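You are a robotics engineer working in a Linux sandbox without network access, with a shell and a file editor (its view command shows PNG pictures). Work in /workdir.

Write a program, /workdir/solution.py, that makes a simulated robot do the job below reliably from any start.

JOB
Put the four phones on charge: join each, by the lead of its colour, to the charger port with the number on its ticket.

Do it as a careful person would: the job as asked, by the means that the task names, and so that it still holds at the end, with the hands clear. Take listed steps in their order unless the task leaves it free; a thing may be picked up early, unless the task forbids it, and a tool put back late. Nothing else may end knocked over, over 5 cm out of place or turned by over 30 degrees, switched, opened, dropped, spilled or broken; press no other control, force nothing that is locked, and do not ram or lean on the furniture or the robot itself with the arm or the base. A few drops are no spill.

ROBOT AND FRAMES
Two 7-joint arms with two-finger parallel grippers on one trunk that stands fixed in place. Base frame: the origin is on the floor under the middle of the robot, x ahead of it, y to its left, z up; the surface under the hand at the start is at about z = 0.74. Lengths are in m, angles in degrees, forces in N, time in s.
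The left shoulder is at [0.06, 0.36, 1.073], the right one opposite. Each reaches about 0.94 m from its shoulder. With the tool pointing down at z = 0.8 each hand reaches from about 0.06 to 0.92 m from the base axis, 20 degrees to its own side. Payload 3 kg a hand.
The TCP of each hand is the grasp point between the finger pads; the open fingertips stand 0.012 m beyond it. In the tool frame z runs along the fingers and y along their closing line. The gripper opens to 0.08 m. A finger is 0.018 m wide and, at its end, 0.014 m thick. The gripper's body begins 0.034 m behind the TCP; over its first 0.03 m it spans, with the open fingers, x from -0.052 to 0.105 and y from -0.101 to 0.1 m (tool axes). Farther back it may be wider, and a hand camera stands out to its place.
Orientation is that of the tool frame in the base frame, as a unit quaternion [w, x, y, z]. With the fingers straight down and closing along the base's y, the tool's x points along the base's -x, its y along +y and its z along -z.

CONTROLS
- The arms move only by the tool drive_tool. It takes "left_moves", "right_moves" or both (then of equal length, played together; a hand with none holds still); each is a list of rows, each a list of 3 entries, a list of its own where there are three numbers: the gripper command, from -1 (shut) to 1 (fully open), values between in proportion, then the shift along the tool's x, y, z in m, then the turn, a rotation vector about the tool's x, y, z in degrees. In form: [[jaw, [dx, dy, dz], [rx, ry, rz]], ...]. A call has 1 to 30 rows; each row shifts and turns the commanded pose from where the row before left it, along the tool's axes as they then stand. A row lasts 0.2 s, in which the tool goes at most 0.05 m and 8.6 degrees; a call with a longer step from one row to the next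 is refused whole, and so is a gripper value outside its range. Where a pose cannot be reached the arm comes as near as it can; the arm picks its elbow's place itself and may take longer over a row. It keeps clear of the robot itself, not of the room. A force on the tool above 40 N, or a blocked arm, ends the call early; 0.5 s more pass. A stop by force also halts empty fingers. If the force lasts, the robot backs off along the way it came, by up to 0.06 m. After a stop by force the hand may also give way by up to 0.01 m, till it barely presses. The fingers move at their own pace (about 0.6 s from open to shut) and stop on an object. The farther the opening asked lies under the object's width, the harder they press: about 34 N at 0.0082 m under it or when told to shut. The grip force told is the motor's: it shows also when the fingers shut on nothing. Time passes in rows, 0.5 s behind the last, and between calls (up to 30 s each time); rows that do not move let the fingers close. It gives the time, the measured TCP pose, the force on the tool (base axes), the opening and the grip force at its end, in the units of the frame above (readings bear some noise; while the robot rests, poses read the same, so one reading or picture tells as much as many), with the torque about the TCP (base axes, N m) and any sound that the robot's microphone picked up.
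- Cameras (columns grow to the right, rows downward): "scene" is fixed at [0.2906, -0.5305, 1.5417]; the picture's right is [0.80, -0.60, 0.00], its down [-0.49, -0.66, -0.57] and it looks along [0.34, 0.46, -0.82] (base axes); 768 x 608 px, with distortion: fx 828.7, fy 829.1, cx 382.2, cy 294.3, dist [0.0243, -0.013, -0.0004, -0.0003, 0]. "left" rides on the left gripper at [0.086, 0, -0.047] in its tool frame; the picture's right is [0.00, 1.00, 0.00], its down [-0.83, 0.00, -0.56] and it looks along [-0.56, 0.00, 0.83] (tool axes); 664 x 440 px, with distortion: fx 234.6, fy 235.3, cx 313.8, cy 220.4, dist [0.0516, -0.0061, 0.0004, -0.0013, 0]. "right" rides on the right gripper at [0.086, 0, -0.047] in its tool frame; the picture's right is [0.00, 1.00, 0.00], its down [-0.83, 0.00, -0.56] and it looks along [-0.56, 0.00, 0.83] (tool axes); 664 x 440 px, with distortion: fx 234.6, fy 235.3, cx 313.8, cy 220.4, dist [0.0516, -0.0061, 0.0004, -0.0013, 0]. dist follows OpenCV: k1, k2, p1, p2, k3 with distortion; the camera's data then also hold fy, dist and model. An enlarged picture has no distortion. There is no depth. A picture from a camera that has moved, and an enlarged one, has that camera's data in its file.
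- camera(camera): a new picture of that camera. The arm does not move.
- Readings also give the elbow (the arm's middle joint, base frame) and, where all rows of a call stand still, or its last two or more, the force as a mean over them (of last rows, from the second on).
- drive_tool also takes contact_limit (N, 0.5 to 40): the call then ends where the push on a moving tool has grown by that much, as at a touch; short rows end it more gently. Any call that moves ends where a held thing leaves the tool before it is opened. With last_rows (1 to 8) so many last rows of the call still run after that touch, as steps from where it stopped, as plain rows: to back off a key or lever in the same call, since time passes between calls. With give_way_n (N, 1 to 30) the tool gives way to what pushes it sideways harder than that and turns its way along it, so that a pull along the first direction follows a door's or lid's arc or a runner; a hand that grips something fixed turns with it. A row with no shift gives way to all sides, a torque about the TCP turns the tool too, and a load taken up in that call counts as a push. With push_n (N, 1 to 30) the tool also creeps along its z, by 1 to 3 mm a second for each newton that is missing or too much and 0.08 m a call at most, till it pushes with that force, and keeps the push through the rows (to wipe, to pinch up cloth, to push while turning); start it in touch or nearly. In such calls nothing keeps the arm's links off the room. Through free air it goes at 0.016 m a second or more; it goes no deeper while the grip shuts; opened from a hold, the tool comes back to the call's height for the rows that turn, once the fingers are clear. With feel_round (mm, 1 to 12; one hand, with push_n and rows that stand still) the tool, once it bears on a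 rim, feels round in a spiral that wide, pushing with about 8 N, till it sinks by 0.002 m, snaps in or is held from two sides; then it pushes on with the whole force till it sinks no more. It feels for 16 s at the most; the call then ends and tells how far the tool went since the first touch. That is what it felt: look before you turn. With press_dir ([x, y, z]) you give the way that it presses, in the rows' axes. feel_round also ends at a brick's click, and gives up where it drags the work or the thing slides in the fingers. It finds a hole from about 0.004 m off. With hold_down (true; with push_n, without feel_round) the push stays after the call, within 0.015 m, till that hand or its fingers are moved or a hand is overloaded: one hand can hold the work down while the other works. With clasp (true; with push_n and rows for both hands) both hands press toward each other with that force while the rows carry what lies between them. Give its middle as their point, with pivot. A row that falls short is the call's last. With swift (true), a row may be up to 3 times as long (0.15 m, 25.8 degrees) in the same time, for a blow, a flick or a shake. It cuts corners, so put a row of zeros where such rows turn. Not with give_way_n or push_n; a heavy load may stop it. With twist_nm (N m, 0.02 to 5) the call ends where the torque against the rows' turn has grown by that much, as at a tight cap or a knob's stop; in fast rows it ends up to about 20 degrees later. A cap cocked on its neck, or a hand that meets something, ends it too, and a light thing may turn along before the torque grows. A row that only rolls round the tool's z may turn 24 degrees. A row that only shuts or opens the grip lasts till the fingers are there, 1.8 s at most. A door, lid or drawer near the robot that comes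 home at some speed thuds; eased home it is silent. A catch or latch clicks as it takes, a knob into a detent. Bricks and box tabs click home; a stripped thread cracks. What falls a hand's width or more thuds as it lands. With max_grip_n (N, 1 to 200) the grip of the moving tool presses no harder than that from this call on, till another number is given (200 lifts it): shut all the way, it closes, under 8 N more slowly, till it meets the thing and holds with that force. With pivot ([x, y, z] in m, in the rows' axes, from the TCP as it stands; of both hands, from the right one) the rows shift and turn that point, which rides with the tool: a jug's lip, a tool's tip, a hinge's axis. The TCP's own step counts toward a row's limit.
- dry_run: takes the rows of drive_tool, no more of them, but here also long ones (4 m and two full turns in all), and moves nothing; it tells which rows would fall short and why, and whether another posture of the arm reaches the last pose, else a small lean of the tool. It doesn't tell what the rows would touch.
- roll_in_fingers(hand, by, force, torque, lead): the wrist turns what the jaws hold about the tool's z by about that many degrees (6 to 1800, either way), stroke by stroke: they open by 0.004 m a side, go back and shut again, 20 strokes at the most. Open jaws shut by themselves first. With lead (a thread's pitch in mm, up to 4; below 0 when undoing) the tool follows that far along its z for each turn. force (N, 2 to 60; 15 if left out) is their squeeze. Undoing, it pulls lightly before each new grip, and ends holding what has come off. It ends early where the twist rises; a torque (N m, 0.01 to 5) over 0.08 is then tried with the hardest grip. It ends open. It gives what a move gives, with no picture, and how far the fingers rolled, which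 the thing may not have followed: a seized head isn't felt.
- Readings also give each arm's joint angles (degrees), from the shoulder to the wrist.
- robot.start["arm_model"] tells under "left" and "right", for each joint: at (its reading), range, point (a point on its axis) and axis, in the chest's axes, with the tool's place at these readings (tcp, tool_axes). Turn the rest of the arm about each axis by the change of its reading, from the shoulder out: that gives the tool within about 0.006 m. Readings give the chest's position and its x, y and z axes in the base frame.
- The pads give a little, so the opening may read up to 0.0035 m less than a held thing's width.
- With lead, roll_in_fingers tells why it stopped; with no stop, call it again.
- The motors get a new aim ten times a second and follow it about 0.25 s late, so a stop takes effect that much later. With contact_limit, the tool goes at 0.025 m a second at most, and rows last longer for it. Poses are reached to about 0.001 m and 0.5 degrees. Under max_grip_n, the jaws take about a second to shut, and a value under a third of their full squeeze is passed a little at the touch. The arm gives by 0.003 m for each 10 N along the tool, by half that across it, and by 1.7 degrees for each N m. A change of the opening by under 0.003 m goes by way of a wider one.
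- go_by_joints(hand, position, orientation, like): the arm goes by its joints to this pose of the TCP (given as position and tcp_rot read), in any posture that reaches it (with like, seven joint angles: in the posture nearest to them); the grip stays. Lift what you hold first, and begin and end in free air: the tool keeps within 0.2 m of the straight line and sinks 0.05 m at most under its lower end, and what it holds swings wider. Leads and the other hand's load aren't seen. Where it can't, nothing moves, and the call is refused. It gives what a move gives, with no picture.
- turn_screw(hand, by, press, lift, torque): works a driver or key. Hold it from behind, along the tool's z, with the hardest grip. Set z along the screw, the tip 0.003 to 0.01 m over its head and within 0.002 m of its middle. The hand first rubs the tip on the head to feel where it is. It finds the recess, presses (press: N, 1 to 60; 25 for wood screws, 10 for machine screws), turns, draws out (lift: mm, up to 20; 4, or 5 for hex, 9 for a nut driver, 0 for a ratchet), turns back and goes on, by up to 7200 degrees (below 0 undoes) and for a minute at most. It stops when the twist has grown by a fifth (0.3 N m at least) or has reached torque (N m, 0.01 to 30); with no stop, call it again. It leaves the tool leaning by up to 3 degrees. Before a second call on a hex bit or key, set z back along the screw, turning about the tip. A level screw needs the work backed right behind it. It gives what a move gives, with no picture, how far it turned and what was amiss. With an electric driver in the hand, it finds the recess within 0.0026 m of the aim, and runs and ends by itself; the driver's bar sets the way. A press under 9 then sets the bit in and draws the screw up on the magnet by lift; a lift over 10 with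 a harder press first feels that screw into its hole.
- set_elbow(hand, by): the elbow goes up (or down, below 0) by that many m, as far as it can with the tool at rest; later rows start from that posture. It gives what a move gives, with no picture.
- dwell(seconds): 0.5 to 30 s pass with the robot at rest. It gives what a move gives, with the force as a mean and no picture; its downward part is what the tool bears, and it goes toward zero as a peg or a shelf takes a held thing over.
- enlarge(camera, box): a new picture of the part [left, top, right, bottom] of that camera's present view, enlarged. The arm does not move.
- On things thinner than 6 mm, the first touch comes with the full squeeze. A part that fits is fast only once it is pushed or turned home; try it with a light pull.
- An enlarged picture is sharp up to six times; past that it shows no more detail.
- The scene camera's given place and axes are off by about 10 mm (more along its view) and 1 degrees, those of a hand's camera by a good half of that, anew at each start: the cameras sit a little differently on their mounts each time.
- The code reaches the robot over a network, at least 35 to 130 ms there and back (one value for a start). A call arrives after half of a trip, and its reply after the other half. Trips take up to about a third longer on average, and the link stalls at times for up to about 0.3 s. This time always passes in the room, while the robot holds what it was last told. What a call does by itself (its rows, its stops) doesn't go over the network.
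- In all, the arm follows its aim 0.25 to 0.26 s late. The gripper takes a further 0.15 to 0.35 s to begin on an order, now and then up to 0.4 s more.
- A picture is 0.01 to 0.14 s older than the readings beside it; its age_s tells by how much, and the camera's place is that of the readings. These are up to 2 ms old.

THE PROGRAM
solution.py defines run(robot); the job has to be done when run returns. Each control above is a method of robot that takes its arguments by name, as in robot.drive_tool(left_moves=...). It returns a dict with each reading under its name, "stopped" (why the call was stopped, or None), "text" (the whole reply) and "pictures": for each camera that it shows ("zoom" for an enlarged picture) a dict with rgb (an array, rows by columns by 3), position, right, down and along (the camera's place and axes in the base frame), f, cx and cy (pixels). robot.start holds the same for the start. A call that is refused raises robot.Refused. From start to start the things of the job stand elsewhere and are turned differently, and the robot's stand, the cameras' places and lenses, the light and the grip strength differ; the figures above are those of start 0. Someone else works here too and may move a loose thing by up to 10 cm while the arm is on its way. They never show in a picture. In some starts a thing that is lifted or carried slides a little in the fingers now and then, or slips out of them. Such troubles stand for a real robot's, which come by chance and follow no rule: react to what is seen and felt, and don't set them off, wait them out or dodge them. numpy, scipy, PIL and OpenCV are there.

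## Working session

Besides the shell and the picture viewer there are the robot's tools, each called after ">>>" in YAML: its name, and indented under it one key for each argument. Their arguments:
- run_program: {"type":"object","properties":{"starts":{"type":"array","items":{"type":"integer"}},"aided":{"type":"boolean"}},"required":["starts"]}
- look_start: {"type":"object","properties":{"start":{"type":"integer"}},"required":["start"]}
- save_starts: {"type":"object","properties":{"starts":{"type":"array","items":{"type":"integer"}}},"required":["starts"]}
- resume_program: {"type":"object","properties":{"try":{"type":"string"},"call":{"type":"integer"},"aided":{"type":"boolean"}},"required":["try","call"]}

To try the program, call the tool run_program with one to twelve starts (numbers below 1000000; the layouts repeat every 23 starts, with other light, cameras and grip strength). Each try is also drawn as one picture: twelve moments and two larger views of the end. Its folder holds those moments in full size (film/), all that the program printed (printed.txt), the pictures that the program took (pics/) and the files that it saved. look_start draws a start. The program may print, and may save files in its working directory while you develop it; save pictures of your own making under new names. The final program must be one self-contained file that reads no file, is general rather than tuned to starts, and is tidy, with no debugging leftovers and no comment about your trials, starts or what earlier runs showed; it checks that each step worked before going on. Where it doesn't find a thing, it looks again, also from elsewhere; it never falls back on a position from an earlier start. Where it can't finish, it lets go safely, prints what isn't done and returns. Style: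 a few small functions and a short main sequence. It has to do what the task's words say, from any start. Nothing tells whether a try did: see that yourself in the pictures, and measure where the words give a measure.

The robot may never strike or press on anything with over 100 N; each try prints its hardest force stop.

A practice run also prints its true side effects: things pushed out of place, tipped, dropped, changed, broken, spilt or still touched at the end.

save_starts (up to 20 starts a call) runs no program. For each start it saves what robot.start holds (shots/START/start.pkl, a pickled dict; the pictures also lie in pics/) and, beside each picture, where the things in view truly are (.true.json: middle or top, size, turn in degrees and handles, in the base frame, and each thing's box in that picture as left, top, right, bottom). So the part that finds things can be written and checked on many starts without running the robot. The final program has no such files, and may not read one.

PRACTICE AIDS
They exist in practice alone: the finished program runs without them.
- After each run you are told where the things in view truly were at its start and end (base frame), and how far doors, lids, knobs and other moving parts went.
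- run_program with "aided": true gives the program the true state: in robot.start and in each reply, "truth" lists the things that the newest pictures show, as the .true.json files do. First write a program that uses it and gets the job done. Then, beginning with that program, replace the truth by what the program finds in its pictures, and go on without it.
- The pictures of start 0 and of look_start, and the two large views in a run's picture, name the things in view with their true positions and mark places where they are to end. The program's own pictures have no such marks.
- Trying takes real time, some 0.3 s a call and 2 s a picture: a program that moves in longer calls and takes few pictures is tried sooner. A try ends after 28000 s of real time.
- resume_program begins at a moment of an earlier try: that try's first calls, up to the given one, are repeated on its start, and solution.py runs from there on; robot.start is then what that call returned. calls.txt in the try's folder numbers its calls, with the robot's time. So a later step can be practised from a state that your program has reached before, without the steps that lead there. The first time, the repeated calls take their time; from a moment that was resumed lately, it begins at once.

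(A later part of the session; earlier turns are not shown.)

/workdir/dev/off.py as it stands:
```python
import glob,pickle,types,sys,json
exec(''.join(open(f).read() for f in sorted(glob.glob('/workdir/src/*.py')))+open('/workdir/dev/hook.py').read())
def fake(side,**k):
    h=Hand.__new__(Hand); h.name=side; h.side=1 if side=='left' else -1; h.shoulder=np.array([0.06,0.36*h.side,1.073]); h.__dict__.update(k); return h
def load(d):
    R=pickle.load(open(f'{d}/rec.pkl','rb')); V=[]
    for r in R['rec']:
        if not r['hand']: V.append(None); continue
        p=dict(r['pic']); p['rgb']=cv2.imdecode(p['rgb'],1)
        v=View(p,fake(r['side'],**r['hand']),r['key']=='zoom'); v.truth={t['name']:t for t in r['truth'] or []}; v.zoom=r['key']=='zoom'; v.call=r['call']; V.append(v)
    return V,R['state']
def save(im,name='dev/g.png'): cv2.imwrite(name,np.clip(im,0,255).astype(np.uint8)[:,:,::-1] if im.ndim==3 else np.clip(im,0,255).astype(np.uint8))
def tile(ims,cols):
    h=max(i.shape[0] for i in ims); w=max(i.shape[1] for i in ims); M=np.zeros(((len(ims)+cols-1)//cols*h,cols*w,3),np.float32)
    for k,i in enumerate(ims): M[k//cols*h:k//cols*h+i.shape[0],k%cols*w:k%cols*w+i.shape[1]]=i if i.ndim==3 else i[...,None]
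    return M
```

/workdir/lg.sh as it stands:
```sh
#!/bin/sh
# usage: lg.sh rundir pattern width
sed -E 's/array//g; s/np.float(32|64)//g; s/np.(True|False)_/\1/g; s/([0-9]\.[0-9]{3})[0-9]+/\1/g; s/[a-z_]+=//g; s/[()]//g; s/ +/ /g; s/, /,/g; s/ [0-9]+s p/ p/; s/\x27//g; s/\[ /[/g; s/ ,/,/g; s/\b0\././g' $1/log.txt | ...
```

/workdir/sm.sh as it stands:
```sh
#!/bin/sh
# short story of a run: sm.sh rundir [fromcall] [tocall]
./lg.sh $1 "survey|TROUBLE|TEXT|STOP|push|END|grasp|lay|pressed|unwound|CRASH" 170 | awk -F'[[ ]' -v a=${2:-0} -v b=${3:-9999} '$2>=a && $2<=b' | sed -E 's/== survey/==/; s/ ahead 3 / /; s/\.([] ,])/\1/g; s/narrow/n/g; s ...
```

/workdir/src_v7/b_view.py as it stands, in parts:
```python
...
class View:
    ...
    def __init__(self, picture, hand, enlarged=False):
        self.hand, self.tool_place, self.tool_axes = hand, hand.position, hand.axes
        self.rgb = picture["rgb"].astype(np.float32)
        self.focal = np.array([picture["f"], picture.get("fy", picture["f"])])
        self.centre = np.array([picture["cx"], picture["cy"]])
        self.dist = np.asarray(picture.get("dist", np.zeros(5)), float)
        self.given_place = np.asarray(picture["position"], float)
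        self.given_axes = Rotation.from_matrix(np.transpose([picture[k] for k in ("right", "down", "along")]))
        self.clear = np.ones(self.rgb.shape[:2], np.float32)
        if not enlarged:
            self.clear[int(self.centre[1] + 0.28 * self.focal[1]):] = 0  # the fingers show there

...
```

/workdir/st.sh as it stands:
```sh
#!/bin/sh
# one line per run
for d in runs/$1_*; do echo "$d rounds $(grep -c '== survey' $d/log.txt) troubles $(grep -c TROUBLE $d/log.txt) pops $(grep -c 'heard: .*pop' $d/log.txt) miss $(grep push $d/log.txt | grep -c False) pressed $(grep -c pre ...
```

>>> run_program:
  starts: [2300,2301,2302,2303,2304,2305,2306,2307,2308,2309,2310,2311]
  aided: true

```text
start 2300: the program ran to its end; ended at 811 s after 469 calls; force stops 0; side effects: none; picture: runs/027_start2300/film.png
truly, at the start (base frame, m): red charging lead middle [0.615, 0.138, 0.742]; wide red plug middle [0.699, 0.113, 0.744], turned -126.0 degrees; narrow red plug middle [0.665, 0.068, 0.744], turned -126.0 degrees; yellow charging lead middle [0.597, -0.253, 0.743]; wide yellow plug middle [0.691, -0.256, 0.745], turned -111.0 degrees; narrow yellow plug middle [0.656, -0.311, 0.744], turned -113.0 degrees; blue charging lead middle [0.56, 0.287, 0.741]; wide blue plug middle [0.647, 0.289, 0.744], turned -107.0 degrees; narrow blue plug middle [0.63, 0.236, 0.744], turned -107.0 degrees; green charging lead middle [0.594, -0.16, 0.743]; wide green plug middle [0.632, -0.088, 0.744], turned -53.0 degrees; narrow green plug middle [0.688, -0.13, 0.744], turned -56.0 degrees
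truly, at the end (base frame, m): red charging lead middle [0.667, 0.121, 0.779]; wide red plug middle [0.747, -0.022, 0.786], turned -90.0 degrees; narrow red plug middle [0.747, 0.207, 0.786], turned 90.0 degrees; yellow charging lead middle [0.665, 0.055, 0.771]; wide yellow plug middle [0.747, -0.058, 0.786], turned -90.0 degrees; narrow yellow plug middle [0.747, 0.103, 0.786], turned 90.0 degrees; blue charging lead middle [0.669, -0.12, 0.769]; wide blue plug middle [0.747, 0.014, 0.786], turned 90.0 degrees; narrow blue plug middle [0.747, -0.183, 0.786], turned -90.0 degrees; green charging lead middle [0.666, -0.223, 0.77]; wide green plug middle [0.747, -0.094, 0.786], turned 90.0 degrees; narrow green plug middle [0.747, -0.287, 0.785], turned -90.0 degrees

start 2301: the program ran to its end; ended at 758 s after 459 calls; force stops 0; side effects: none; picture: runs/027_start2301/film.png
truly, at the start (base frame, m): red charging lead middle [0.616, -0.012, 0.743]; wide red plug middle [0.697, 0.021, 0.744], turned -87.0 degrees; narrow red plug middle [0.699, -0.035, 0.744], turned -87.0 degrees; yellow charging lead middle [0.561, -0.364, 0.741]; wide yellow plug middle [0.648, -0.359, 0.744], turned -107.0 degrees; narrow yellow plug middle [0.632, -0.413, 0.744], turned -106.0 degrees; blue charging lead middle [0.589, 0.124, 0.743]; wide blue plug middle [0.667, 0.164, 0.744], turned -83.0 degrees; narrow blue plug middle [0.673, 0.108, 0.745], turned -83.0 degrees; green charging lead middle [0.574, -0.212, 0.743]; wide green plug middle [0.665, -0.179, 0.744], turned -86.0 degrees; narrow green plug middle [0.653, -0.249, 0.744], turned -95.0 degrees
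truly, at the end (base frame, m): red charging lead middle [0.667, 0.072, 0.774]; narrow red plug middle [0.747, 0.157, 0.786], turned 90.0 degrees; yellow charging lead middle [0.665, 0.004, 0.771]; wide yellow plug middle [0.747, -0.108, 0.786], turned -90.0 degrees; narrow yellow plug middle [0.747, 0.053, 0.786], turned 90.0 degrees; blue charging lead middle [0.678, -0.175, 0.775]; narrow blue plug middle [0.747, -0.233, 0.786], turned -90.0 degrees; green charging lead middle [0.666, -0.273, 0.772]; wide green plug middle [0.747, -0.144, 0.786], turned 90.0 degrees; narrow green plug middle [0.747, -0.337, 0.786], turned -90.0 degrees

start 2302: the program ran to its end; ended at 834 s after 495 calls; force stops 0; side effects: none; picture: runs/027_start2302/film.png
truly, at the start (base frame, m): red charging lead middle [0.614, 0.05, 0.742]; wide red plug middle [0.7, 0.064, 0.744], turned -100.0 degrees; narrow red plug middle [0.69, 0.008, 0.744], turned -100.0 degrees; yellow charging lead middle [0.716, -0.379, 0.742]; wide yellow plug middle [0.803, -0.385, 0.744], turned -113.0 degrees; narrow yellow plug middle [0.78, -0.437, 0.744], turned -113.0 degrees; blue charging lead middle [0.644, 0.256, 0.742]; wide blue plug middle [0.719, 0.299, 0.744], turned -78.0 degrees; narrow blue plug middle [0.73, 0.244, 0.744], turned -79.0 degrees; green charging lead middle [0.614, -0.126, 0.742]; wide green plug middle [0.68, -0.07, 0.744], turned -68.0 degrees; narrow green plug middle [0.701, -0.122, 0.744], turned -68.0 degrees
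truly, at the end (base frame, m): red charging lead middle [0.667, 0.12, 0.777]; wide red plug middle [0.747, -0.022, 0.786], turned -90.0 degrees; narrow red plug middle [0.747, 0.207, 0.786], turned 90.0 degrees; yellow charging lead middle [0.666, 0.053, 0.771]; wide yellow plug middle [0.747, -0.058, 0.786], turned -90.0 degrees; narrow yellow plug middle [0.747, 0.102, 0.786], turned 90.0 degrees; blue charging lead middle [0.67, -0.122, 0.77]; wide blue plug middle [0.747, 0.013, 0.786], turned 90.0 degrees; narrow blue plug middle [0.747, -0.183, 0.786], turned -90.0 degrees; green charging lead middle [0.665, -0.222, 0.77]; wide green plug middle [0.747, -0.094, 0.786], turned 90.0 degrees; narrow green plug middle [0.747, -0.287, 0.786], turned -90.0 degrees

start 2303: the program ran to its end; ended at 767 s after 458 calls; force stops 1, the hardest at 40 N; side effects: none; picture: runs/027_start2303/film.png
truly, at the start (base frame, m): red charging lead middle [0.601, 0.048, 0.742]; wide red plug middle [0.684, 0.022, 0.744], turned -126.0 degrees; narrow red plug middle [0.651, -0.023, 0.744], turned -126.0 degrees; yellow charging lead middle [0.703, -0.458, 0.742]; wide yellow plug middle [0.759, -0.391, 0.744], turned -59.0 degrees; narrow yellow plug middle [0.788, -0.439, 0.744], turned -59.0 degrees; blue charging lead middle [0.632, 0.268, 0.742]; wide blue plug middle [0.717, 0.283, 0.744], turned -99.0 degrees; narrow blue plug middle [0.708, 0.227, 0.744], turned -99.0 degrees; green charging lead middle [0.619, -0.151, 0.742]; wide green plug middle [0.689, -0.099, 0.744], turned -72.0 degrees; narrow green plug middle [0.706, -0.152, 0.744], turned -72.0 degrees
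truly, at the end (base frame, m): red charging lead middle [0.667, 0.12, 0.777]; wide red plug middle [0.747, -0.023, 0.786], turned -90.0 degrees; narrow red plug middle [0.747, 0.207, 0.786], turned 90.0 degrees; yellow charging lead middle [0.665, 0.053, 0.77]; wide yellow plug middle [0.747, -0.058, 0.786], turned -90.0 degrees; narrow yellow plug middle [0.747, 0.102, 0.786], turned 90.0 degrees; blue charging lead middle [0.669, -0.121, 0.769]; wide blue plug middle [0.747, 0.013, 0.786], turned 90.0 degrees; narrow blue plug middle [0.747, -0.183, 0.786], turned -90.0 degrees; green charging lead middle [0.666, -0.223, 0.771]; wide green plug middle [0.747, -0.094, 0.786], turned 90.0 degrees; narrow green plug middle [0.747, -0.287, 0.786], turned -90.0 degrees

start 2304: the program ran to its end; ended at 786 s after 470 calls; force stops 0; side effects: none; picture: runs/027_start2304/film.png
truly, at the start (base frame, m): red charging lead middle [0.598, 0.079, 0.743]; wide red plug middle [0.662, 0.134, 0.744], turned -72.0 degrees; narrow red plug middle [0.689, 0.081, 0.744], turned -71.0 degrees; yellow charging lead middle [0.699, -0.407, 0.742]; wide yellow plug middle [0.75, -0.337, 0.744], turned -55.0 degrees; narrow yellow plug middle [0.782, -0.383, 0.744], turned -55.0 degrees; blue charging lead middle [0.683, 0.305, 0.742]; wide blue plug middle [0.769, 0.298, 0.744], turned -114.0 degrees; narrow blue plug middle [0.746, 0.247, 0.744], turned -114.0 degrees; green charging lead middle [0.574, -0.048, 0.742]; wide green plug middle [0.658, -0.074, 0.744], turned -128.0 degrees; narrow green plug middle [0.621, -0.122, 0.744], turned -127.0 degrees
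truly, at the end (base frame, m): red charging lead middle [0.666, 0.122, 0.77]; narrow red plug middle [0.747, 0.207, 0.786], turned 90.0 degrees; yellow charging lead middle [0.666, 0.056, 0.77]; narrow yellow plug middle [0.747, 0.102, 0.786], turned 90.0 degrees; blue charging lead middle [0.689, -0.121, 0.783]; wide blue plug middle [0.747, 0.014, 0.786], turned 90.0 degrees; narrow blue plug middle [0.747, -0.183, 0.786], turned -90.0 degrees; green charging lead middle [0.665, -0.223, 0.772]; wide green plug middle [0.747, -0.094, 0.786], turned 90.0 degrees; narrow green plug middle [0.747, -0.288, 0.786], turned -90.0 degrees

start 2305: the program ran to its end; ended at 775 s after 470 calls; force stops 0; side effects: none; picture: runs/027_start2305/film.png
truly, at the start (base frame, m): red charging lead middle [0.584, 0.022, 0.742]; wide red plug middle [0.671, 0.027, 0.744], turned -105.0 degrees; narrow red plug middle [0.656, -0.027, 0.744], turned -105.0 degrees; yellow charging lead middle [0.656, -0.312, 0.742]; wide yellow plug middle [0.73, -0.267, 0.744], turned -77.0 degrees; narrow yellow plug middle [0.742, -0.321, 0.744], turned -77.0 degrees; blue charging lead middle [0.718, 0.36, 0.742]; wide blue plug middle [0.802, 0.339, 0.744], turned -123.0 degrees; narrow blue plug middle [0.771, 0.292, 0.744], turned -123.0 degrees; green charging lead middle [0.618, -0.125, 0.742]; wide green plug middle [0.701, -0.086, 0.744], turned -108.0 degrees; narrow green plug middle [0.683, -0.139, 0.744], turned -108.0 degrees
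truly, at the end (base frame, m): red charging lead middle [0.667, 0.121, 0.78]; wide red plug middle [0.747, -0.022, 0.786], turned -90.0 degrees; narrow red plug middle [0.747, 0.207, 0.786], turned 90.0 degrees; yellow charging lead middle [0.665, 0.054, 0.77]; wide yellow plug middle [0.747, -0.058, 0.786], turned -90.0 degrees; narrow yellow plug middle [0.747, 0.103, 0.786], turned 90.0 degrees; blue charging lead middle [0.668, -0.12, 0.77]; wide blue plug middle [0.747, 0.014, 0.786], turned 90.0 degrees; narrow blue plug middle [0.747, -0.183, 0.786], turned -90.0 degrees; green charging lead middle [0.674, -0.237, 0.766]; wide green plug middle [0.747, -0.094, 0.786], turned 90.0 degrees; narrow green plug middle [0.747, -0.287, 0.786], turned -90.0 degrees

start 2306: the program ran to its end; ended at 775 s after 461 calls; force stops 0; side effects: none; picture: runs/027_start2306/film.png
truly, at the start (base frame, m): red charging lead middle [0.57, -0.066, 0.742]; wide red plug middle [0.633, -0.007, 0.744], turned -66.0 degrees; narrow red plug middle [0.656, -0.058, 0.744], turned -66.0 degrees; yellow charging lead middle [0.644, -0.252, 0.742]; wide yellow plug middle [0.727, -0.279, 0.744], turned -127.0 degrees; narrow yellow plug middle [0.693, -0.323, 0.744], turned -127.0 degrees; blue charging lead middle [0.626, 0.244, 0.742]; wide blue plug middle [0.712, 0.25, 0.744], turned -105.0 degrees; narrow blue plug middle [0.698, 0.196, 0.744], turned -105.0 degrees; green charging lead middle [0.603, -0.121, 0.745]; wide green plug middle [0.712, -0.15, 0.744], turned -121.0 degrees; narrow green plug middle [0.683, -0.198, 0.744], turned -121.0 degrees
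truly, at the end (base frame, m): red charging lead middle [0.667, 0.073, 0.78]; wide red plug middle [0.747, -0.072, 0.786], turned -90.0 degrees; narrow red plug middle [0.747, 0.157, 0.786], turned 90.0 degrees; yellow charging lead middle [0.663, 0.005, 0.769]; wide yellow plug middle [0.747, -0.108, 0.786], turned -90.0 degrees; narrow yellow plug middle [0.747, 0.053, 0.786], turned 90.0 degrees; blue charging lead middle [0.667, -0.17, 0.772]; wide blue plug middle [0.747, -0.036, 0.785], turned 90.0 degrees; narrow blue plug middle [0.747, -0.233, 0.786], turned -90.0 degrees; green charging lead middle [0.646, -0.261, 0.772]; wide green plug middle [0.747, -0.144, 0.786], turned 90.0 degrees; narrow green plug middle [0.747, -0.337, 0.786], turned -90.0 degrees; case middle [0.7, 0.905, 0.761], turned -90.0 degrees

start 2307: the program ran to its end; ended at 756 s after 459 calls; force stops 0; side effects: none; picture: runs/027_start2307/film.png
truly, at the start (base frame, m): red charging lead middle [0.631, -0.026, 0.742]; wide red plug middle [0.708, 0.015, 0.744], turned -81.0 degrees; narrow red plug middle [0.717, -0.04, 0.744], turned -81.0 degrees; yellow charging lead middle [0.664, -0.255, 0.742]; wide yellow plug middle [0.744, -0.22, 0.744], turned -85.0 degrees; narrow yellow plug middle [0.748, -0.276, 0.744], turned -85.0 degrees; blue charging lead middle [0.563, 0.195, 0.741]; wide blue plug middle [0.642, 0.232, 0.744], turned -83.0 degrees; narrow blue plug middle [0.648, 0.177, 0.744], turned -83.0 degrees; green charging lead middle [0.605, -0.071, 0.743]; wide green plug middle [0.691, -0.089, 0.745], turned -120.0 degrees; narrow green plug middle [0.659, -0.137, 0.744], turned -121.0 degrees
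truly, at the end (base frame, m): red charging lead middle [0.666, 0.124, 0.78]; wide red plug middle [0.747, -0.023, 0.786], turned -90.0 degrees; narrow red plug middle [0.747, 0.207, 0.786], turned 90.0 degrees; yellow charging lead middle [0.665, 0.056, 0.769]; wide yellow plug middle [0.747, -0.058, 0.786], turned -89.0 degrees; narrow yellow plug middle [0.747, 0.102, 0.786], turned 90.0 degrees; blue charging lead middle [0.668, -0.12, 0.768]; wide blue plug middle [0.747, 0.014, 0.786], turned 90.0 degrees; narrow blue plug middle [0.747, -0.183, 0.786], turned -90.0 degrees; green charging lead middle [0.665, -0.222, 0.771]; wide green plug middle [0.747, -0.094, 0.786], turned 90.0 degrees; narrow green plug middle [0.747, -0.287, 0.786], turned -90.0 degrees

start 2308: the program ran to its end; ended at 1110 s after 654 calls; force stops 0; side effects: none; picture: runs/027_start2308/film.png
truly, at the start (base frame, m): red charging lead middle [0.621, -0.019, 0.742]; wide red plug middle [0.689, 0.035, 0.744], turned -71.0 degrees; narrow red plug middle [0.707, -0.018, 0.744], turned -71.0 degrees; yellow charging lead middle [0.726, -0.391, 0.742]; wide yellow plug middle [0.834, -0.365, 0.744], turned -93.0 degrees; narrow yellow plug middle [0.831, -0.421, 0.744], turned -93.0 degrees; blue charging lead middle [0.635, 0.206, 0.742]; wide blue plug middle [0.703, 0.26, 0.744], turned -70.0 degrees; narrow blue plug middle [0.722, 0.208, 0.744], turned -70.0 degrees; green charging lead middle [0.573, -0.198, 0.742]; wide green plug middle [0.624, -0.128, 0.744], turned -55.0 degrees; narrow green plug middle [0.656, -0.174, 0.744], turned -55.0 degrees
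truly, at the end (base frame, m): red charging lead middle [0.667, 0.121, 0.779]; wide red plug middle [0.747, -0.023, 0.787], turned -90.0 degrees; narrow red plug middle [0.747, 0.206, 0.786], turned 90.0 degrees; yellow charging lead middle [0.648, 0.026, 0.772]; wide yellow plug middle [0.747, -0.058, 0.786], turned -90.0 degrees; narrow yellow plug middle [0.747, 0.102, 0.786], turned 90.0 degrees; blue charging lead middle [0.663, -0.115, 0.771]; wide blue plug middle [0.747, 0.013, 0.786], turned 90.0 degrees; narrow blue plug middle [0.747, -0.183, 0.786], turned -90.0 degrees; green charging lead middle [0.666, -0.223, 0.773]; wide green plug middle [0.747, -0.094, 0.786], turned 90.0 degrees; narrow green plug middle [0.747, -0.287, 0.786], turned -90.0 degrees
Trying again: the plug slipped out of the fingers.
Trying again: the fingers can't get at the plug or its lead.
Trying again: the fingers can't get at the plug or its lead.

start 2309: the program ran to its end; ended at 784 s after 481 calls; force stops 1, the hardest at 40 N; side effects: none; picture: runs/027_start2309/film.png
truly, at the start (base frame, m): red charging lead middle [0.63, 0.097, 0.742]; wide red plug middle [0.71, 0.069, 0.744], turned -127.0 degrees; narrow red plug middle [0.675, 0.028, 0.744], turned -126.0 degrees; yellow charging lead middle [0.592, -0.291, 0.742]; wide yellow plug middle [0.681, -0.307, 0.745], turned -112.0 degrees; narrow yellow plug middle [0.654, -0.354, 0.744], turned -118.0 degrees; blue charging lead middle [0.57, 0.23, 0.742]; wide blue plug middle [0.655, 0.28, 0.744], turned -73.0 degrees; narrow blue plug middle [0.646, 0.212, 0.744], turned -79.0 degrees; green charging lead middle [0.634, -0.22, 0.743]; wide green plug middle [0.714, -0.186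, 0.744], turned -86.0 degrees; narrow green plug middle [0.718, -0.242, 0.744], turned -86.0 degrees
truly, at the end (base frame, m): red charging lead middle [0.668, 0.07, 0.777]; wide red plug middle [0.747, -0.073, 0.786], turned -90.0 degrees; narrow red plug middle [0.747, 0.156, 0.786], turned 90.0 degrees; yellow charging lead middle [0.665, 0.004, 0.77]; wide yellow plug middle [0.747, -0.108, 0.785], turned -90.0 degrees; narrow yellow plug middle [0.747, 0.052, 0.786], turned 90.0 degrees; blue charging lead middle [0.669, -0.171, 0.769]; wide blue plug middle [0.747, -0.037, 0.786], turned 90.0 degrees; narrow blue plug middle [0.747, -0.233, 0.786], turned -90.0 degrees; green charging lead middle [0.666, -0.273, 0.771]; wide green plug middle [0.747, -0.145, 0.786], turned 90.0 degrees; narrow green plug middle [0.747, -0.337, 0.786], turned -90.0 degrees
Trying again: the right arm did not get where it was sent (stopped in row 3 (right hand): the force on the tool passed its limit at 40 N (the readings are from after the stop); the commanded pose is now the measured one).

start 2310: the program ran to its end; ended at 767 s after 465 calls; force stops 0; side effects: none; picture: runs/027_start2310/film.png
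truly, at the start (base frame, m): red charging lead middle [0.584, 0.087, 0.742]; wide red plug middle [0.67, 0.072, 0.744], turned -119.0 degrees; narrow red plug middle [0.643, 0.023, 0.744], turned -119.0 degrees; yellow charging lead middle [0.595, -0.285, 0.743]; wide yellow plug middle [0.689, -0.29, 0.748], turned -108.0 degrees; narrow yellow plug middle [0.658, -0.334, 0.744], turned -108.0 degrees; blue charging lead middle [0.556, 0.175, 0.742]; wide blue plug middle [0.614, 0.237, 0.744], turned -60.0 degrees; narrow blue plug middle [0.642, 0.194, 0.744], turned -62.0 degrees; green charging lead middle [0.664, -0.22, 0.742]; wide green plug middle [0.744, -0.185, 0.744], turned -85.0 degrees; narrow green plug middle [0.748, -0.241, 0.744], turned -85.0 degrees
truly, at the end (base frame, m): red charging lead middle [0.667, 0.121, 0.779]; wide red plug middle [0.747, -0.022, 0.786], turned -90.0 degrees; narrow red plug middle [0.747, 0.207, 0.786], turned 90.0 degrees; yellow charging lead middle [0.664, 0.053, 0.77]; wide yellow plug middle [0.747, -0.058, 0.786], turned -90.0 degrees; narrow yellow plug middle [0.747, 0.103, 0.786], turned 90.0 degrees; blue charging lead middle [0.668, -0.12, 0.769]; wide blue plug middle [0.747, 0.014, 0.786], turned 90.0 degrees; narrow blue plug middle [0.747, -0.183, 0.786], turned -90.0 degrees; green charging lead middle [0.665, -0.221, 0.771]; wide green plug middle [0.747, -0.094, 0.786], turned 90.0 degrees; narrow green plug middle [0.747, -0.287, 0.785], turned -90.0 degrees

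start 2311: the program ran to its end; ended at 779 s after 480 calls; force stops 0; side effects: none; picture: runs/027_start2311/film.png
truly, at the start (base frame, m): red charging lead middle [0.614, 0.061, 0.743]; wide red plug middle [0.669, 0.128, 0.745], turned -58.0 degrees; narrow red plug middle [0.699, 0.081, 0.744], turned -58.0 degrees; yellow charging lead middle [0.625, -0.419, 0.742]; wide yellow plug middle [0.674, -0.347, 0.744], turned -53.0 degrees; narrow yellow plug middle [0.707, -0.392, 0.744], turned -53.0 degrees; blue charging lead middle [0.589, 0.207, 0.742]; wide blue plug middle [0.67, 0.239, 0.744], turned -87.0 degrees; narrow blue plug middle [0.673, 0.184, 0.744], turned -88.0 degrees; green charging lead middle [0.582, -0.109, 0.742]; wide green plug middle [0.669, -0.115, 0.744], turned -113.0 degrees; narrow green plug middle [0.647, -0.167, 0.744], turned -113.0 degrees
truly, at the end (base frame, m): red charging lead middle [0.668, 0.121, 0.778]; wide red plug middle [0.747, -0.022, 0.786], turned -90.0 degrees; narrow red plug middle [0.747, 0.206, 0.786], turned 90.0 degrees; yellow charging lead middle [0.665, 0.053, 0.771]; wide yellow plug middle [0.747, -0.058, 0.786], turned -90.0 degrees; narrow yellow plug middle [0.747, 0.102, 0.786], turned 90.0 degrees; blue charging lead middle [0.668, -0.121, 0.771]; wide blue plug middle [0.747, 0.013, 0.786], turned 90.0 degrees; narrow blue plug middle [0.747, -0.183, 0.786], turned -90.0 degrees; green charging lead middle [0.666, -0.223, 0.771]; wide green plug middle [0.747, -0.094, 0.786], turned 90.0 degrees; narrow green plug middle [0.747, -0.288, 0.786], turned -90.0 degrees
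```

```bash
cd /workdir; ./st.sh 027 | cut -c6-120; for s in 2303 2309; do n=$(grep -n "force on the tool passed" runs/027_start$s/trace.txt | head -1 | cut -d: -f1); sed -n "$((n-4)),$((n+2))p" runs/027_start$s/trace.txt | cut -c1-150; c=$(sed -n "${n}p" runs/027_start$s/trace.txt | cut -d' ' -f1); awk -F'[[ ]' -v a=$((c-14)) -v b=$((c+2)) '$2>=a && $2<=b' runs/027_start$s/log.txt | grep -E "==|grasp|down|gripped|lay" | cut -c1-130; grep calibrated runs/027_start$s/log.txt | cut -c1-140; echo; done; ./sm.sh runs/027_start2308
```

```text
027_start2300 rounds 12 troubles 0 pops 0 miss 0 pressed 0 stops 0 [469 811s p71] END 8 set()
027_start2301 rounds 12 troubles 0 pops 0 miss 0 pressed 0 stops 0 [459 758s p71] END 8 set()
027_start2302 rounds 13 troubles 0 pops 0 miss 0 pressed 0 stops 0 [495 834s p74] END 8 set()
027_start2303 rounds 12 troubles 0 pops 0 miss 0 pressed 0 stops 1 [458 767s p71] END 8 set()
027_start2304 rounds 12 troubles 0 pops 0 miss 0 pressed 0 stops 0 [470 786s p71] END 8 set()
027_start2305 rounds 12 troubles 0 pops 0 miss 0 pressed 0 stops 0 [470 775s p71] END 8 set()
027_start2306 rounds 12 troubles 0 pops 0 miss 0 pressed 0 stops 0 [461 775s p71] END 8 set()
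027_start2307 rounds 12 troubles 0 pops 0 miss 0 pressed 0 stops 0 [459 756s p71] END 8 set()
027_start2308 rounds 19 troubles 3 pops 1 miss 1 pressed 0 stops 1 [654 1110s p96] END 8 set()
027_start2309 rounds 12 troubles 1 pops 0 miss 0 pressed 0 stops 1 [481 784s p71] END 8 set()
027_start2310 rounds 12 troubles 0 pops 0 miss 0 pressed 0 stops 0 [465 767s p71] END 8 set()
027_start2311 rounds 12 troubles 0 pops 0 miss 0 pressed 0 stops 0 [480 779s p71] END 8 set()
289 right n5 jaw 0.12 d [-85.5 109.2  98.5] lim None -> [0.7346, -0.1765, 0.8536] F [0.3, 0.0, 0.3] w 0.0453 J [13 47  2 79  1 64 14] 
292 right n9 jaw -0.53 d [ 64.7 -17.1   9.9] lim None -> [0.6662, -0.1745, 0.8448] F [-0.6, 0.1, 0.1] w 0.019 J [ 29  31 -12 113  -4  31  60] 
293 right n4 jaw -0.53 d [10.3 -0.1 59.5] lim None -> [0.6667, -0.1739, 0.7846] F [-0.6, 0.8, -0.2] w 0.019 J [ 29  39 -11 111  -4  25  61] 
294 right n1 jaw -0.53 d [ 3.6 -0.9 18.8] lim None -> [0.6655, -0.1742, 0.7659] F [0.1, 1.2, 0.4] w 0.019 J [ 29  41 -11 111  -3  23  62] 
295 right n8 jaw -0.53 d [ 1.5  0.  11.4] lim 5 -> [0.6654, -0.1747, 0.7536] F [0.2, 0.4, 0.8] w 0.019 J [ 29  43 -11 110  -3  22  62] stopped in row 
296 right n1 jaw -1.00 d [0 0 0] lim None -> [0.6654, -0.1747, 0.7536] F [-0.9, -0.1, -0.1] w 0.0116 J [ 29  43 -11 110  -3  22  62] 
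297 right n7 jaw -1.00 d [-16.   -0.  -89.7] lim None -> [0.6652, -0.175, 0.8451] F [-0.9, -0.5, -0.3] w 0.0116 J [ 30  31 -12 113  -4  31  61] 
[287 501s p45] == survey blue 0 [('narrow', array([ -89., -137.]), -34, 0.19)]
[291 507s p46] grasp right 0 [-38. 10. 0.] ahead 3 True
[295 517s p46] down [-0.5668 -0.1948 -0.8264] [0.2 0.4 0.8] True
[296 518s p46] gripped 0.0116 [-0.9 -0.1 -0.1]
[34 40s p10] calibrated left 4690 0.1543 [ 1.574 -5.4261 -4.8029] [-0.2385 -0.0163 0.2489] 0.7404
[60 72s p18] calibrated right 4754 0.1181 [ 2.6182 -1.5704 8.7004] [0.223 0.3201 0.491 ] 0.7397

214 right n1 jaw -1.00 d [ 0.2 -0.8  0.1] lim None -> [0.7306, -0.1073, 0.7997] F [0.0, 0.6, -0.3] w 0.0146 J [17 50  5 83 -5 47 24] 
215 right n12 jaw -1.00 d [-23.    0.1  -0.2] lim 18 -> [0.7486, -0.108, 0.8] F [-12.3, -3.7, 4.0] w 0.0148 J [16 54  5 77 -5 51 22] 
216 right n1 jaw -0.45 d [0 0 0] lim None -> [0.7485, -0.1081, 0.8] F [-0.1, -0.2, 0.3] w 0.0218 J [16 54  5 77 -5 51 22] 
217 right n2 jaw -0.45 d [  0.3  -0.  -20. ] lim None -> [0.7508, -0.1059, 0.8167] F [-9.1, -0.1, -3.7] w 0.0218 J [16 52  5 77 -5 51 22] 
218 right n3 jaw -0.45 d [  0.2   0.1 -27.7] lim None -> [0.7511, -0.1057, 0.8334] F [-1.0, -1.0, 0.7] w 0.0218 J [16 50  5 78 -5 52 23] stopped in ro
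219 right n1 jaw -0.45 d [  0.  -0. -11.] lim None -> [0.7508, -0.1058, 0.8433] F [0.3, -0.4, -0.7] w 0.0218 J [16 49  5 78 -5 53 23] 
220 right n3 jaw -0.45 d [  0.3  -0.2 -86.1] lim None -> [0.75, -0.1073, 0.9311] F [-0.2, 0.2, -0.3] w 0.0218 J [16 42  6 77 -4 61 22] 
[34 41s p10] calibrated left 4784 0.1206 [ 6.8503 -3.596 3.1463] [-0.0275 0.187 0.2781] 0.7411
[60 73s p18] calibrated right 3824 0.118 [-0.7709 2.5016 18.2625] [-0.027 -0.0724 -0.0373] 0.7394


[70 p21] == blue 0 [w,[-57,301],21,.15,n,[-36,249],21,.19] | l 0 [19 10] | lay aside [-98 477]
[100 p24] == red 0 [w,[-71,75],20,.16,n,[-51,23],21,.15] | l 0 [20 10] | lay aside [-98 288]
[130 p27] == yellow 0 [w,[74,-325],-4,.17,n,[73,-381],-3,.21] | r 58 [-5] ahead 120 False | lay aside [-98 -477]
[160 p30] == green 0 [w,[-136,-88],38,.19,n,[-103,-134],34,.19] | r 0 [34 10] | lay aside [-98 -288]
[190 p33] == yellow 0 [w,[-63,-453],6,.16,n,[-29,-548],-28,.16] | r 0 [6 10] | Ln [-88 179] | IN
[227 p37] == yellow 0 [n,[-74,168],42,.2] | l 2 [44 17] | IN
[257 p41] == blue 0 [w,[-97,406],-21,.18,n,[-71,531],16,.18] | l 0 [-24 10] | Ln [-88 -139] | IN
[289 p45] == blue 0 [n,[-90,-140],-34,.18] | r 0 [-38 10] | STOPPED stopped in row 5 right hand: the held thing left the tool; the commanded pose is now the measured one | MISS | TROUBLE the plug slip
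[320 p49] == blue 1 [n,[-13,-138],-16,.18] | r 11 [-5 24] | lay [-117 40]
[354 p55] == blue 2 [n,[-114,20],0,.16] | TROUBLE NOGRASP
[366 p58] == blue 4 [] | l 0 [- 10] | TEXT [heard: pop] | lay aside [-98 209]
[394 p60] == blue 0 [w,[-98,158],21,.16,n,[-71,226],34,.18] | TROUBLE NOGRASP
[406 p63] == blue 2 [w,[-98,158],22,.18,n,[-71,226],34,.18] | l 20 [36 10 -4] False | lay aside [-98 477]
[435 p66] == blue 0 [w,[-59,464],-36,.18,n,[-93,534],-30,.18] | l 0 [-35 10] | Ln [-107 -159] | IN
[471 p70] == blue 0 [n,[-101,-158],-45,.18] | r 0 [-48 10] | IN
[502 p74] == red 0 [w,[-94,341],-20,.16,n,[-61,261],-34,.19] | l 0 [-20 10] | Ln [-88 209] | IN
[537 p78] == red 0 [n,[-79,218],33,.18] | l 5 [32 10 -4] | IN
[570 p82] == green 0 [w,[-99,-358],-24,.17,n,[-72,-220],20,.2] | r 0 [-24 10] | Ln [-88 -248] | IN
[603 p86] == green 0 [n,[-81,-260],-32,.2] | r 0 [-33 10] | IN | END 8 set
```

```bash
cd /workdir && python - <<'E'
import glob,re,numpy as np
T={'left':[],'right':[]}; D={'left':[],'right':[]}; S=[]
for d in sorted(glob.glob('runs/02[3467]_start*')):
    h=None; tb={}
    for l in open(d+'/log.txt'):
        if 'calibrated' in l: w=l.split(); T[w[4]].append(float(w[-1])); tb[w[4]]=float(w[-1])
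        if '] grasp' in l: h=l.split()[4]; body='ahead 3 ' in l or 'ahead 0 ' in l or 'ahead 6 ' in l or 'ahead 9 ' in l
        if '] down' in l and body:
            n=[float(x) for x in re.findall(r'-?\d+\.?\d*(?:e-?\d+)?',l.split('down')[1])]
            D[h].append(n[2]+1.3+(tb[h]-0.74)*1000)
            if 'True' in l or n[5]>2.5: S.append((h,round(D[h][-1],1),n[5]))
for h in T: print(h,'table',np.round(np.percentile(np.array(T[h])*1000-740,[0,10,50,90,100]),1),'tip gap',len(D[h]),np.round(np.percentile(D[h],[0,2,10,50,90,98]),1))
print(S)
E
grep -E "grasp|hold|push" runs/027_start2309/log.txt | sed -n 5,7p | sed -E 's/np.float64//g; s/array//g' | cut -c1-160; awk -F'[[ ]' '$2>=289 && $2<=394' runs/027_start2308/log.txt | grep -E "hold|push|STOP|gripped|close" | sed -E 's/np.float64//g; s/array//g; s/np.float32//g; s/Plug\(colour=//' | cut -c1-200; python dev/top.py 2 0.7 027_2308:49,55,60,63
```

```text
left table [0.2 0.4 0.6 1.  1.1] tip gap 218 [0.2 0.4 0.9 1.9 2.9 3.4]
right table [-1.3 -0.9 -0.6 -0.2  0.1] tip gap 221 [0.1 0.2 0.3 0.7 1.7 2.2]
[('right', 0.3, 3.2), ('right', 0.2, 0.5), ('right', 0.4, 3.0), ('left', 0.6, 1.8), ('right', 0.4, 3.1), ('right', 0.3, 2.7), ('right', 0.3, 3.0), ('right', 0.3, 2.6), ('right', 7.7, 1.7), ('right', 0.2, -0.4), ('right', 0.2, 3.8), ('right', 0.2, 0.8), ('right', 0.3, -0.4), ('right', 0.3, 0.8)]
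[193 330s p34] grasp right 0 [-15. 10. 0.] ahead 3 True
[210 375s p35] hold [-2.5388 13.6783 -0.6177] from [-3.1519 11.4011 10. ] 1.437 ('TRUE', ([-5.0541, -0.4104, 15.2862]), 79, 0.0)
[215 382s p35] push ('yellow', 'wide') [ 4.4451 -0.1868 0.9919] True [-12.3 -3.7 4. ]
[293 520s p46] close 'blue', kind='narrow', place=([ 0.6704, -0.1808, 0.7435]), yaw=(-37.5), misfit=(0.100820564), on_edge=False) [0.1, 0.33] ('TRUE', ([-1.4 , 0.8 , 0.4921]), (-0.5), 90, [0.74, 0.748
[299 533s p46] gripped 0.0115 [-0.9 0.3 0.4]
[303 538s p47] hold [-2.3365 15.9618 0.5553] from [-3.1519 11.4011 10. ] 1.907 ('TRUE', ([-1.6331, 0.3014, 16.0811]), 73, -1.0)
[307 544s p47] STOPPED stopped in row 5 (right hand): the held thing left the tool; the commanded pose is now the measured one
[307 544s p47] push ('blue', 'narrow') [-6.2386 -0.1755 1.261 ] False [ 0. -0.4 -0.8]
[324 568s p50] close 'blue', kind='narrow', place=([ 0.746 , -0.1782, 0.7435]), yaw=(-16.5), misfit=(0.10119755), on_edge=False) [0.1, 0.3] ('TRUE', ([-1. , 0.2 , 0.4921]), (-0.5), 90, [0.74, 0.748])
[330 579s p50] gripped 0.0116 [-0.6 0. 0. ]
[334 584s p51] hold [ 12.8126 1.7627 -38.04 ] from [-2.29 14.0711 24. ] 115.5 ('TRUE', ([ 3.3027, -0.4 , 16.4162]), 12, 0.0)
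[337 586s p52] hold [ 3.7502 11.0636 -28.7732] from [-2.29 14.0711 24. ] 40.79 ('TRUE', ([ 2.7254, -0.2 , 19.1724]), 14, 0.0)
[340 589s p53] hold [ 8.4382 6.4448 -33.6034] from [-2.29 14.0711 24. ] 73.07 ('TRUE', ([ 2.8151, 0.1 , 18.5708]), 14, 0.0)
[358 616s p56] close 'blue', kind='narrow', place=([ 0.6454, -0.0192, 0.7435]), yaw=(-6.0), misfit=(0.10462655), on_edge=False) [0.1, 0.4] ('TRUE', ([-1.4 , 0.2 , 3.4921]), (-178.0), 84, [0.739, 0.754
[373 638s p58] gripped 0.0151 [-0.2 -0.2 0.3]
```

View /workdir/dev/g.png

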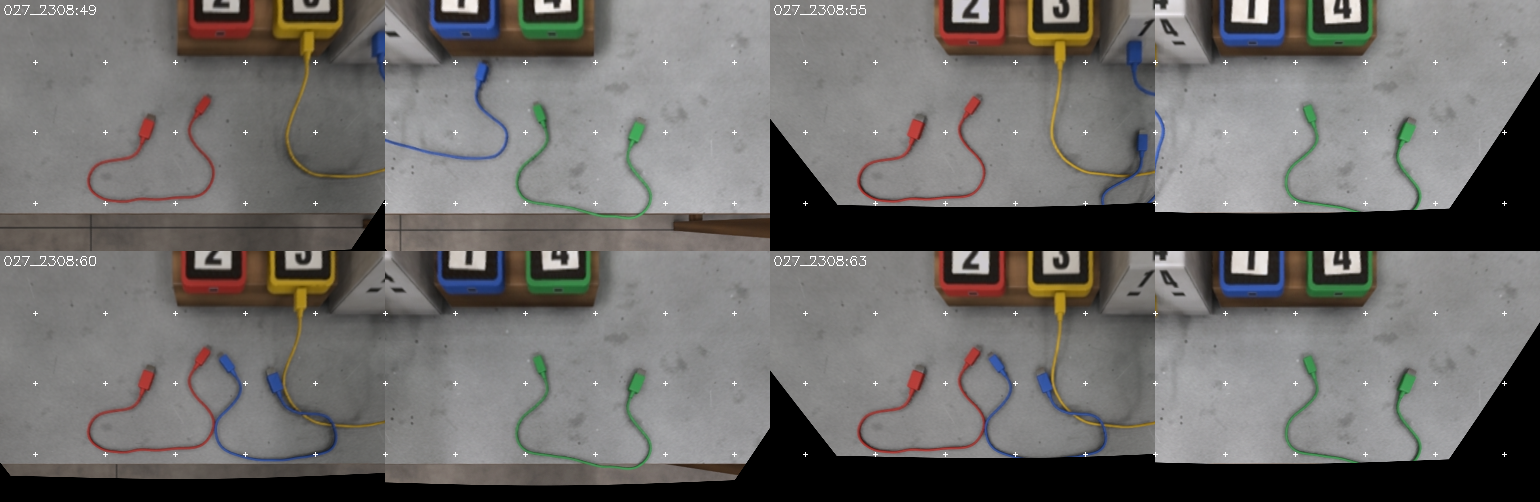

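```bash
cd /workdir && python - <<'E'
import glob,re,numpy as np
rows=[]
num=lambda s:[float(x) for x in re.findall(r'-?\d+\.?\d*(?:e-?\d+)?',s.replace('np.float64',''))]
for d in sorted(glob.glob('runs/02[3467]_start*')):
    tb={}; gap=None
    for l in open(d+'/log.txt'):
        if 'calibrated' in l: w=l.split(); tb[w[4]]=float(w[-1])
        if '] close' in l: kind='wide' if "'wide'" in l else 'narrow'
        if '] grasp' in l: h=l.split()[4]; pitch=num(l.split('[')[2])[1]; roll=num(l.split('[')[2])[2]
        if '] down' in l: gap=num(l.split('down')[1])[2]+1.3+(tb[h]-0.74)*1000
        if '] hold' in l and gap is not None and 'TRUE' in l:
            n=num(l.split('TRUE')[1]); rows.append((kind=='wide',h=='left',gap,(72-n[3])-pitch,roll)); gap=None
a=np.array(rows)
for w in (1,0):
    for lo,hi in ((0,.6),(.6,1.2),(1.2,1.8),(1.8,2.4),(2.4,5)):
        m=(a[:,0]==w)&(a[:,2]>=lo)&(a[:,2]<hi)
        if m.any(): print('wide' if w else 'narrow',lo,hi,m.sum(),'dpitch',np.round(np.percentile(a[m,3],[0,10,50,90,100])),'share>6',round(np.mean(abs(a[m,3])>6),2))
E
```

```text
wide 0 0.6 39 dpitch [-17.  -6.  -1.   0.   1.] share>6 0.08
wide 0.6 1.2 31 dpitch [-30.  -9.   0.   1.   2.] share>6 0.13
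wide 1.2 1.8 38 dpitch [-16.  -9.  -1.   0.   5.] share>6 0.18
wide 1.8 2.4 20 dpitch [-10.  -7.  -1.   1.   2.] share>6 0.15
wide 2.4 5 19 dpitch [-10.  -5.  -2.   0.   2.] share>6 0.11
narrow 0 0.6 31 dpitch [-11.  -1.   0.   0.  36.] share>6 0.06
narrow 0.6 1.2 33 dpitch [-1. -1.  0.  0.  0.] share>6 0.0
narrow 1.2 1.8 32 dpitch [-15.  -1.   0.   0.   1.] share>6 0.03
narrow 1.8 2.4 23 dpitch [-4. -1.  0.  0.  3.] share>6 0.0
narrow 2.4 5 20 dpitch [-3. -1.  0.  0. 11.] share>6 0.05
```

```bash
cd /workdir && ls && cat fin.sh mk.sh && wc -l src/* && diff -rq src src_v7
```

```text
dev
fin.sh
final_v7.py
lg.sh
mk.sh
mkx.sh
pics
runs
shots
sm.sh
solution.py
src
src_v1
src_v2
src_v3
src_v3b
src_v4
src_v5
src_v6
src_v7
st.sh
start0
#!/bin/sh
# clean build: src without the debug lines
cat src/*.py | grep -vE '^\s*(note\(|SHOW\(|SHOWPATH\(|_STATE\[)' > solution.py; python3 -c "import ast;ast.parse(open('solution.py').read())"
cat src/*.py dev/hook.py > solution.py; python3 -c "import ast;ast.parse(open('solution.py').read())"
   89 src/a_head.py
  174 src/b_view.py
  297 src/c_rack.py
  220 src/d_plugs.py
  380 src/e_act.py
  246 src/z_main.py
 1406 total
```

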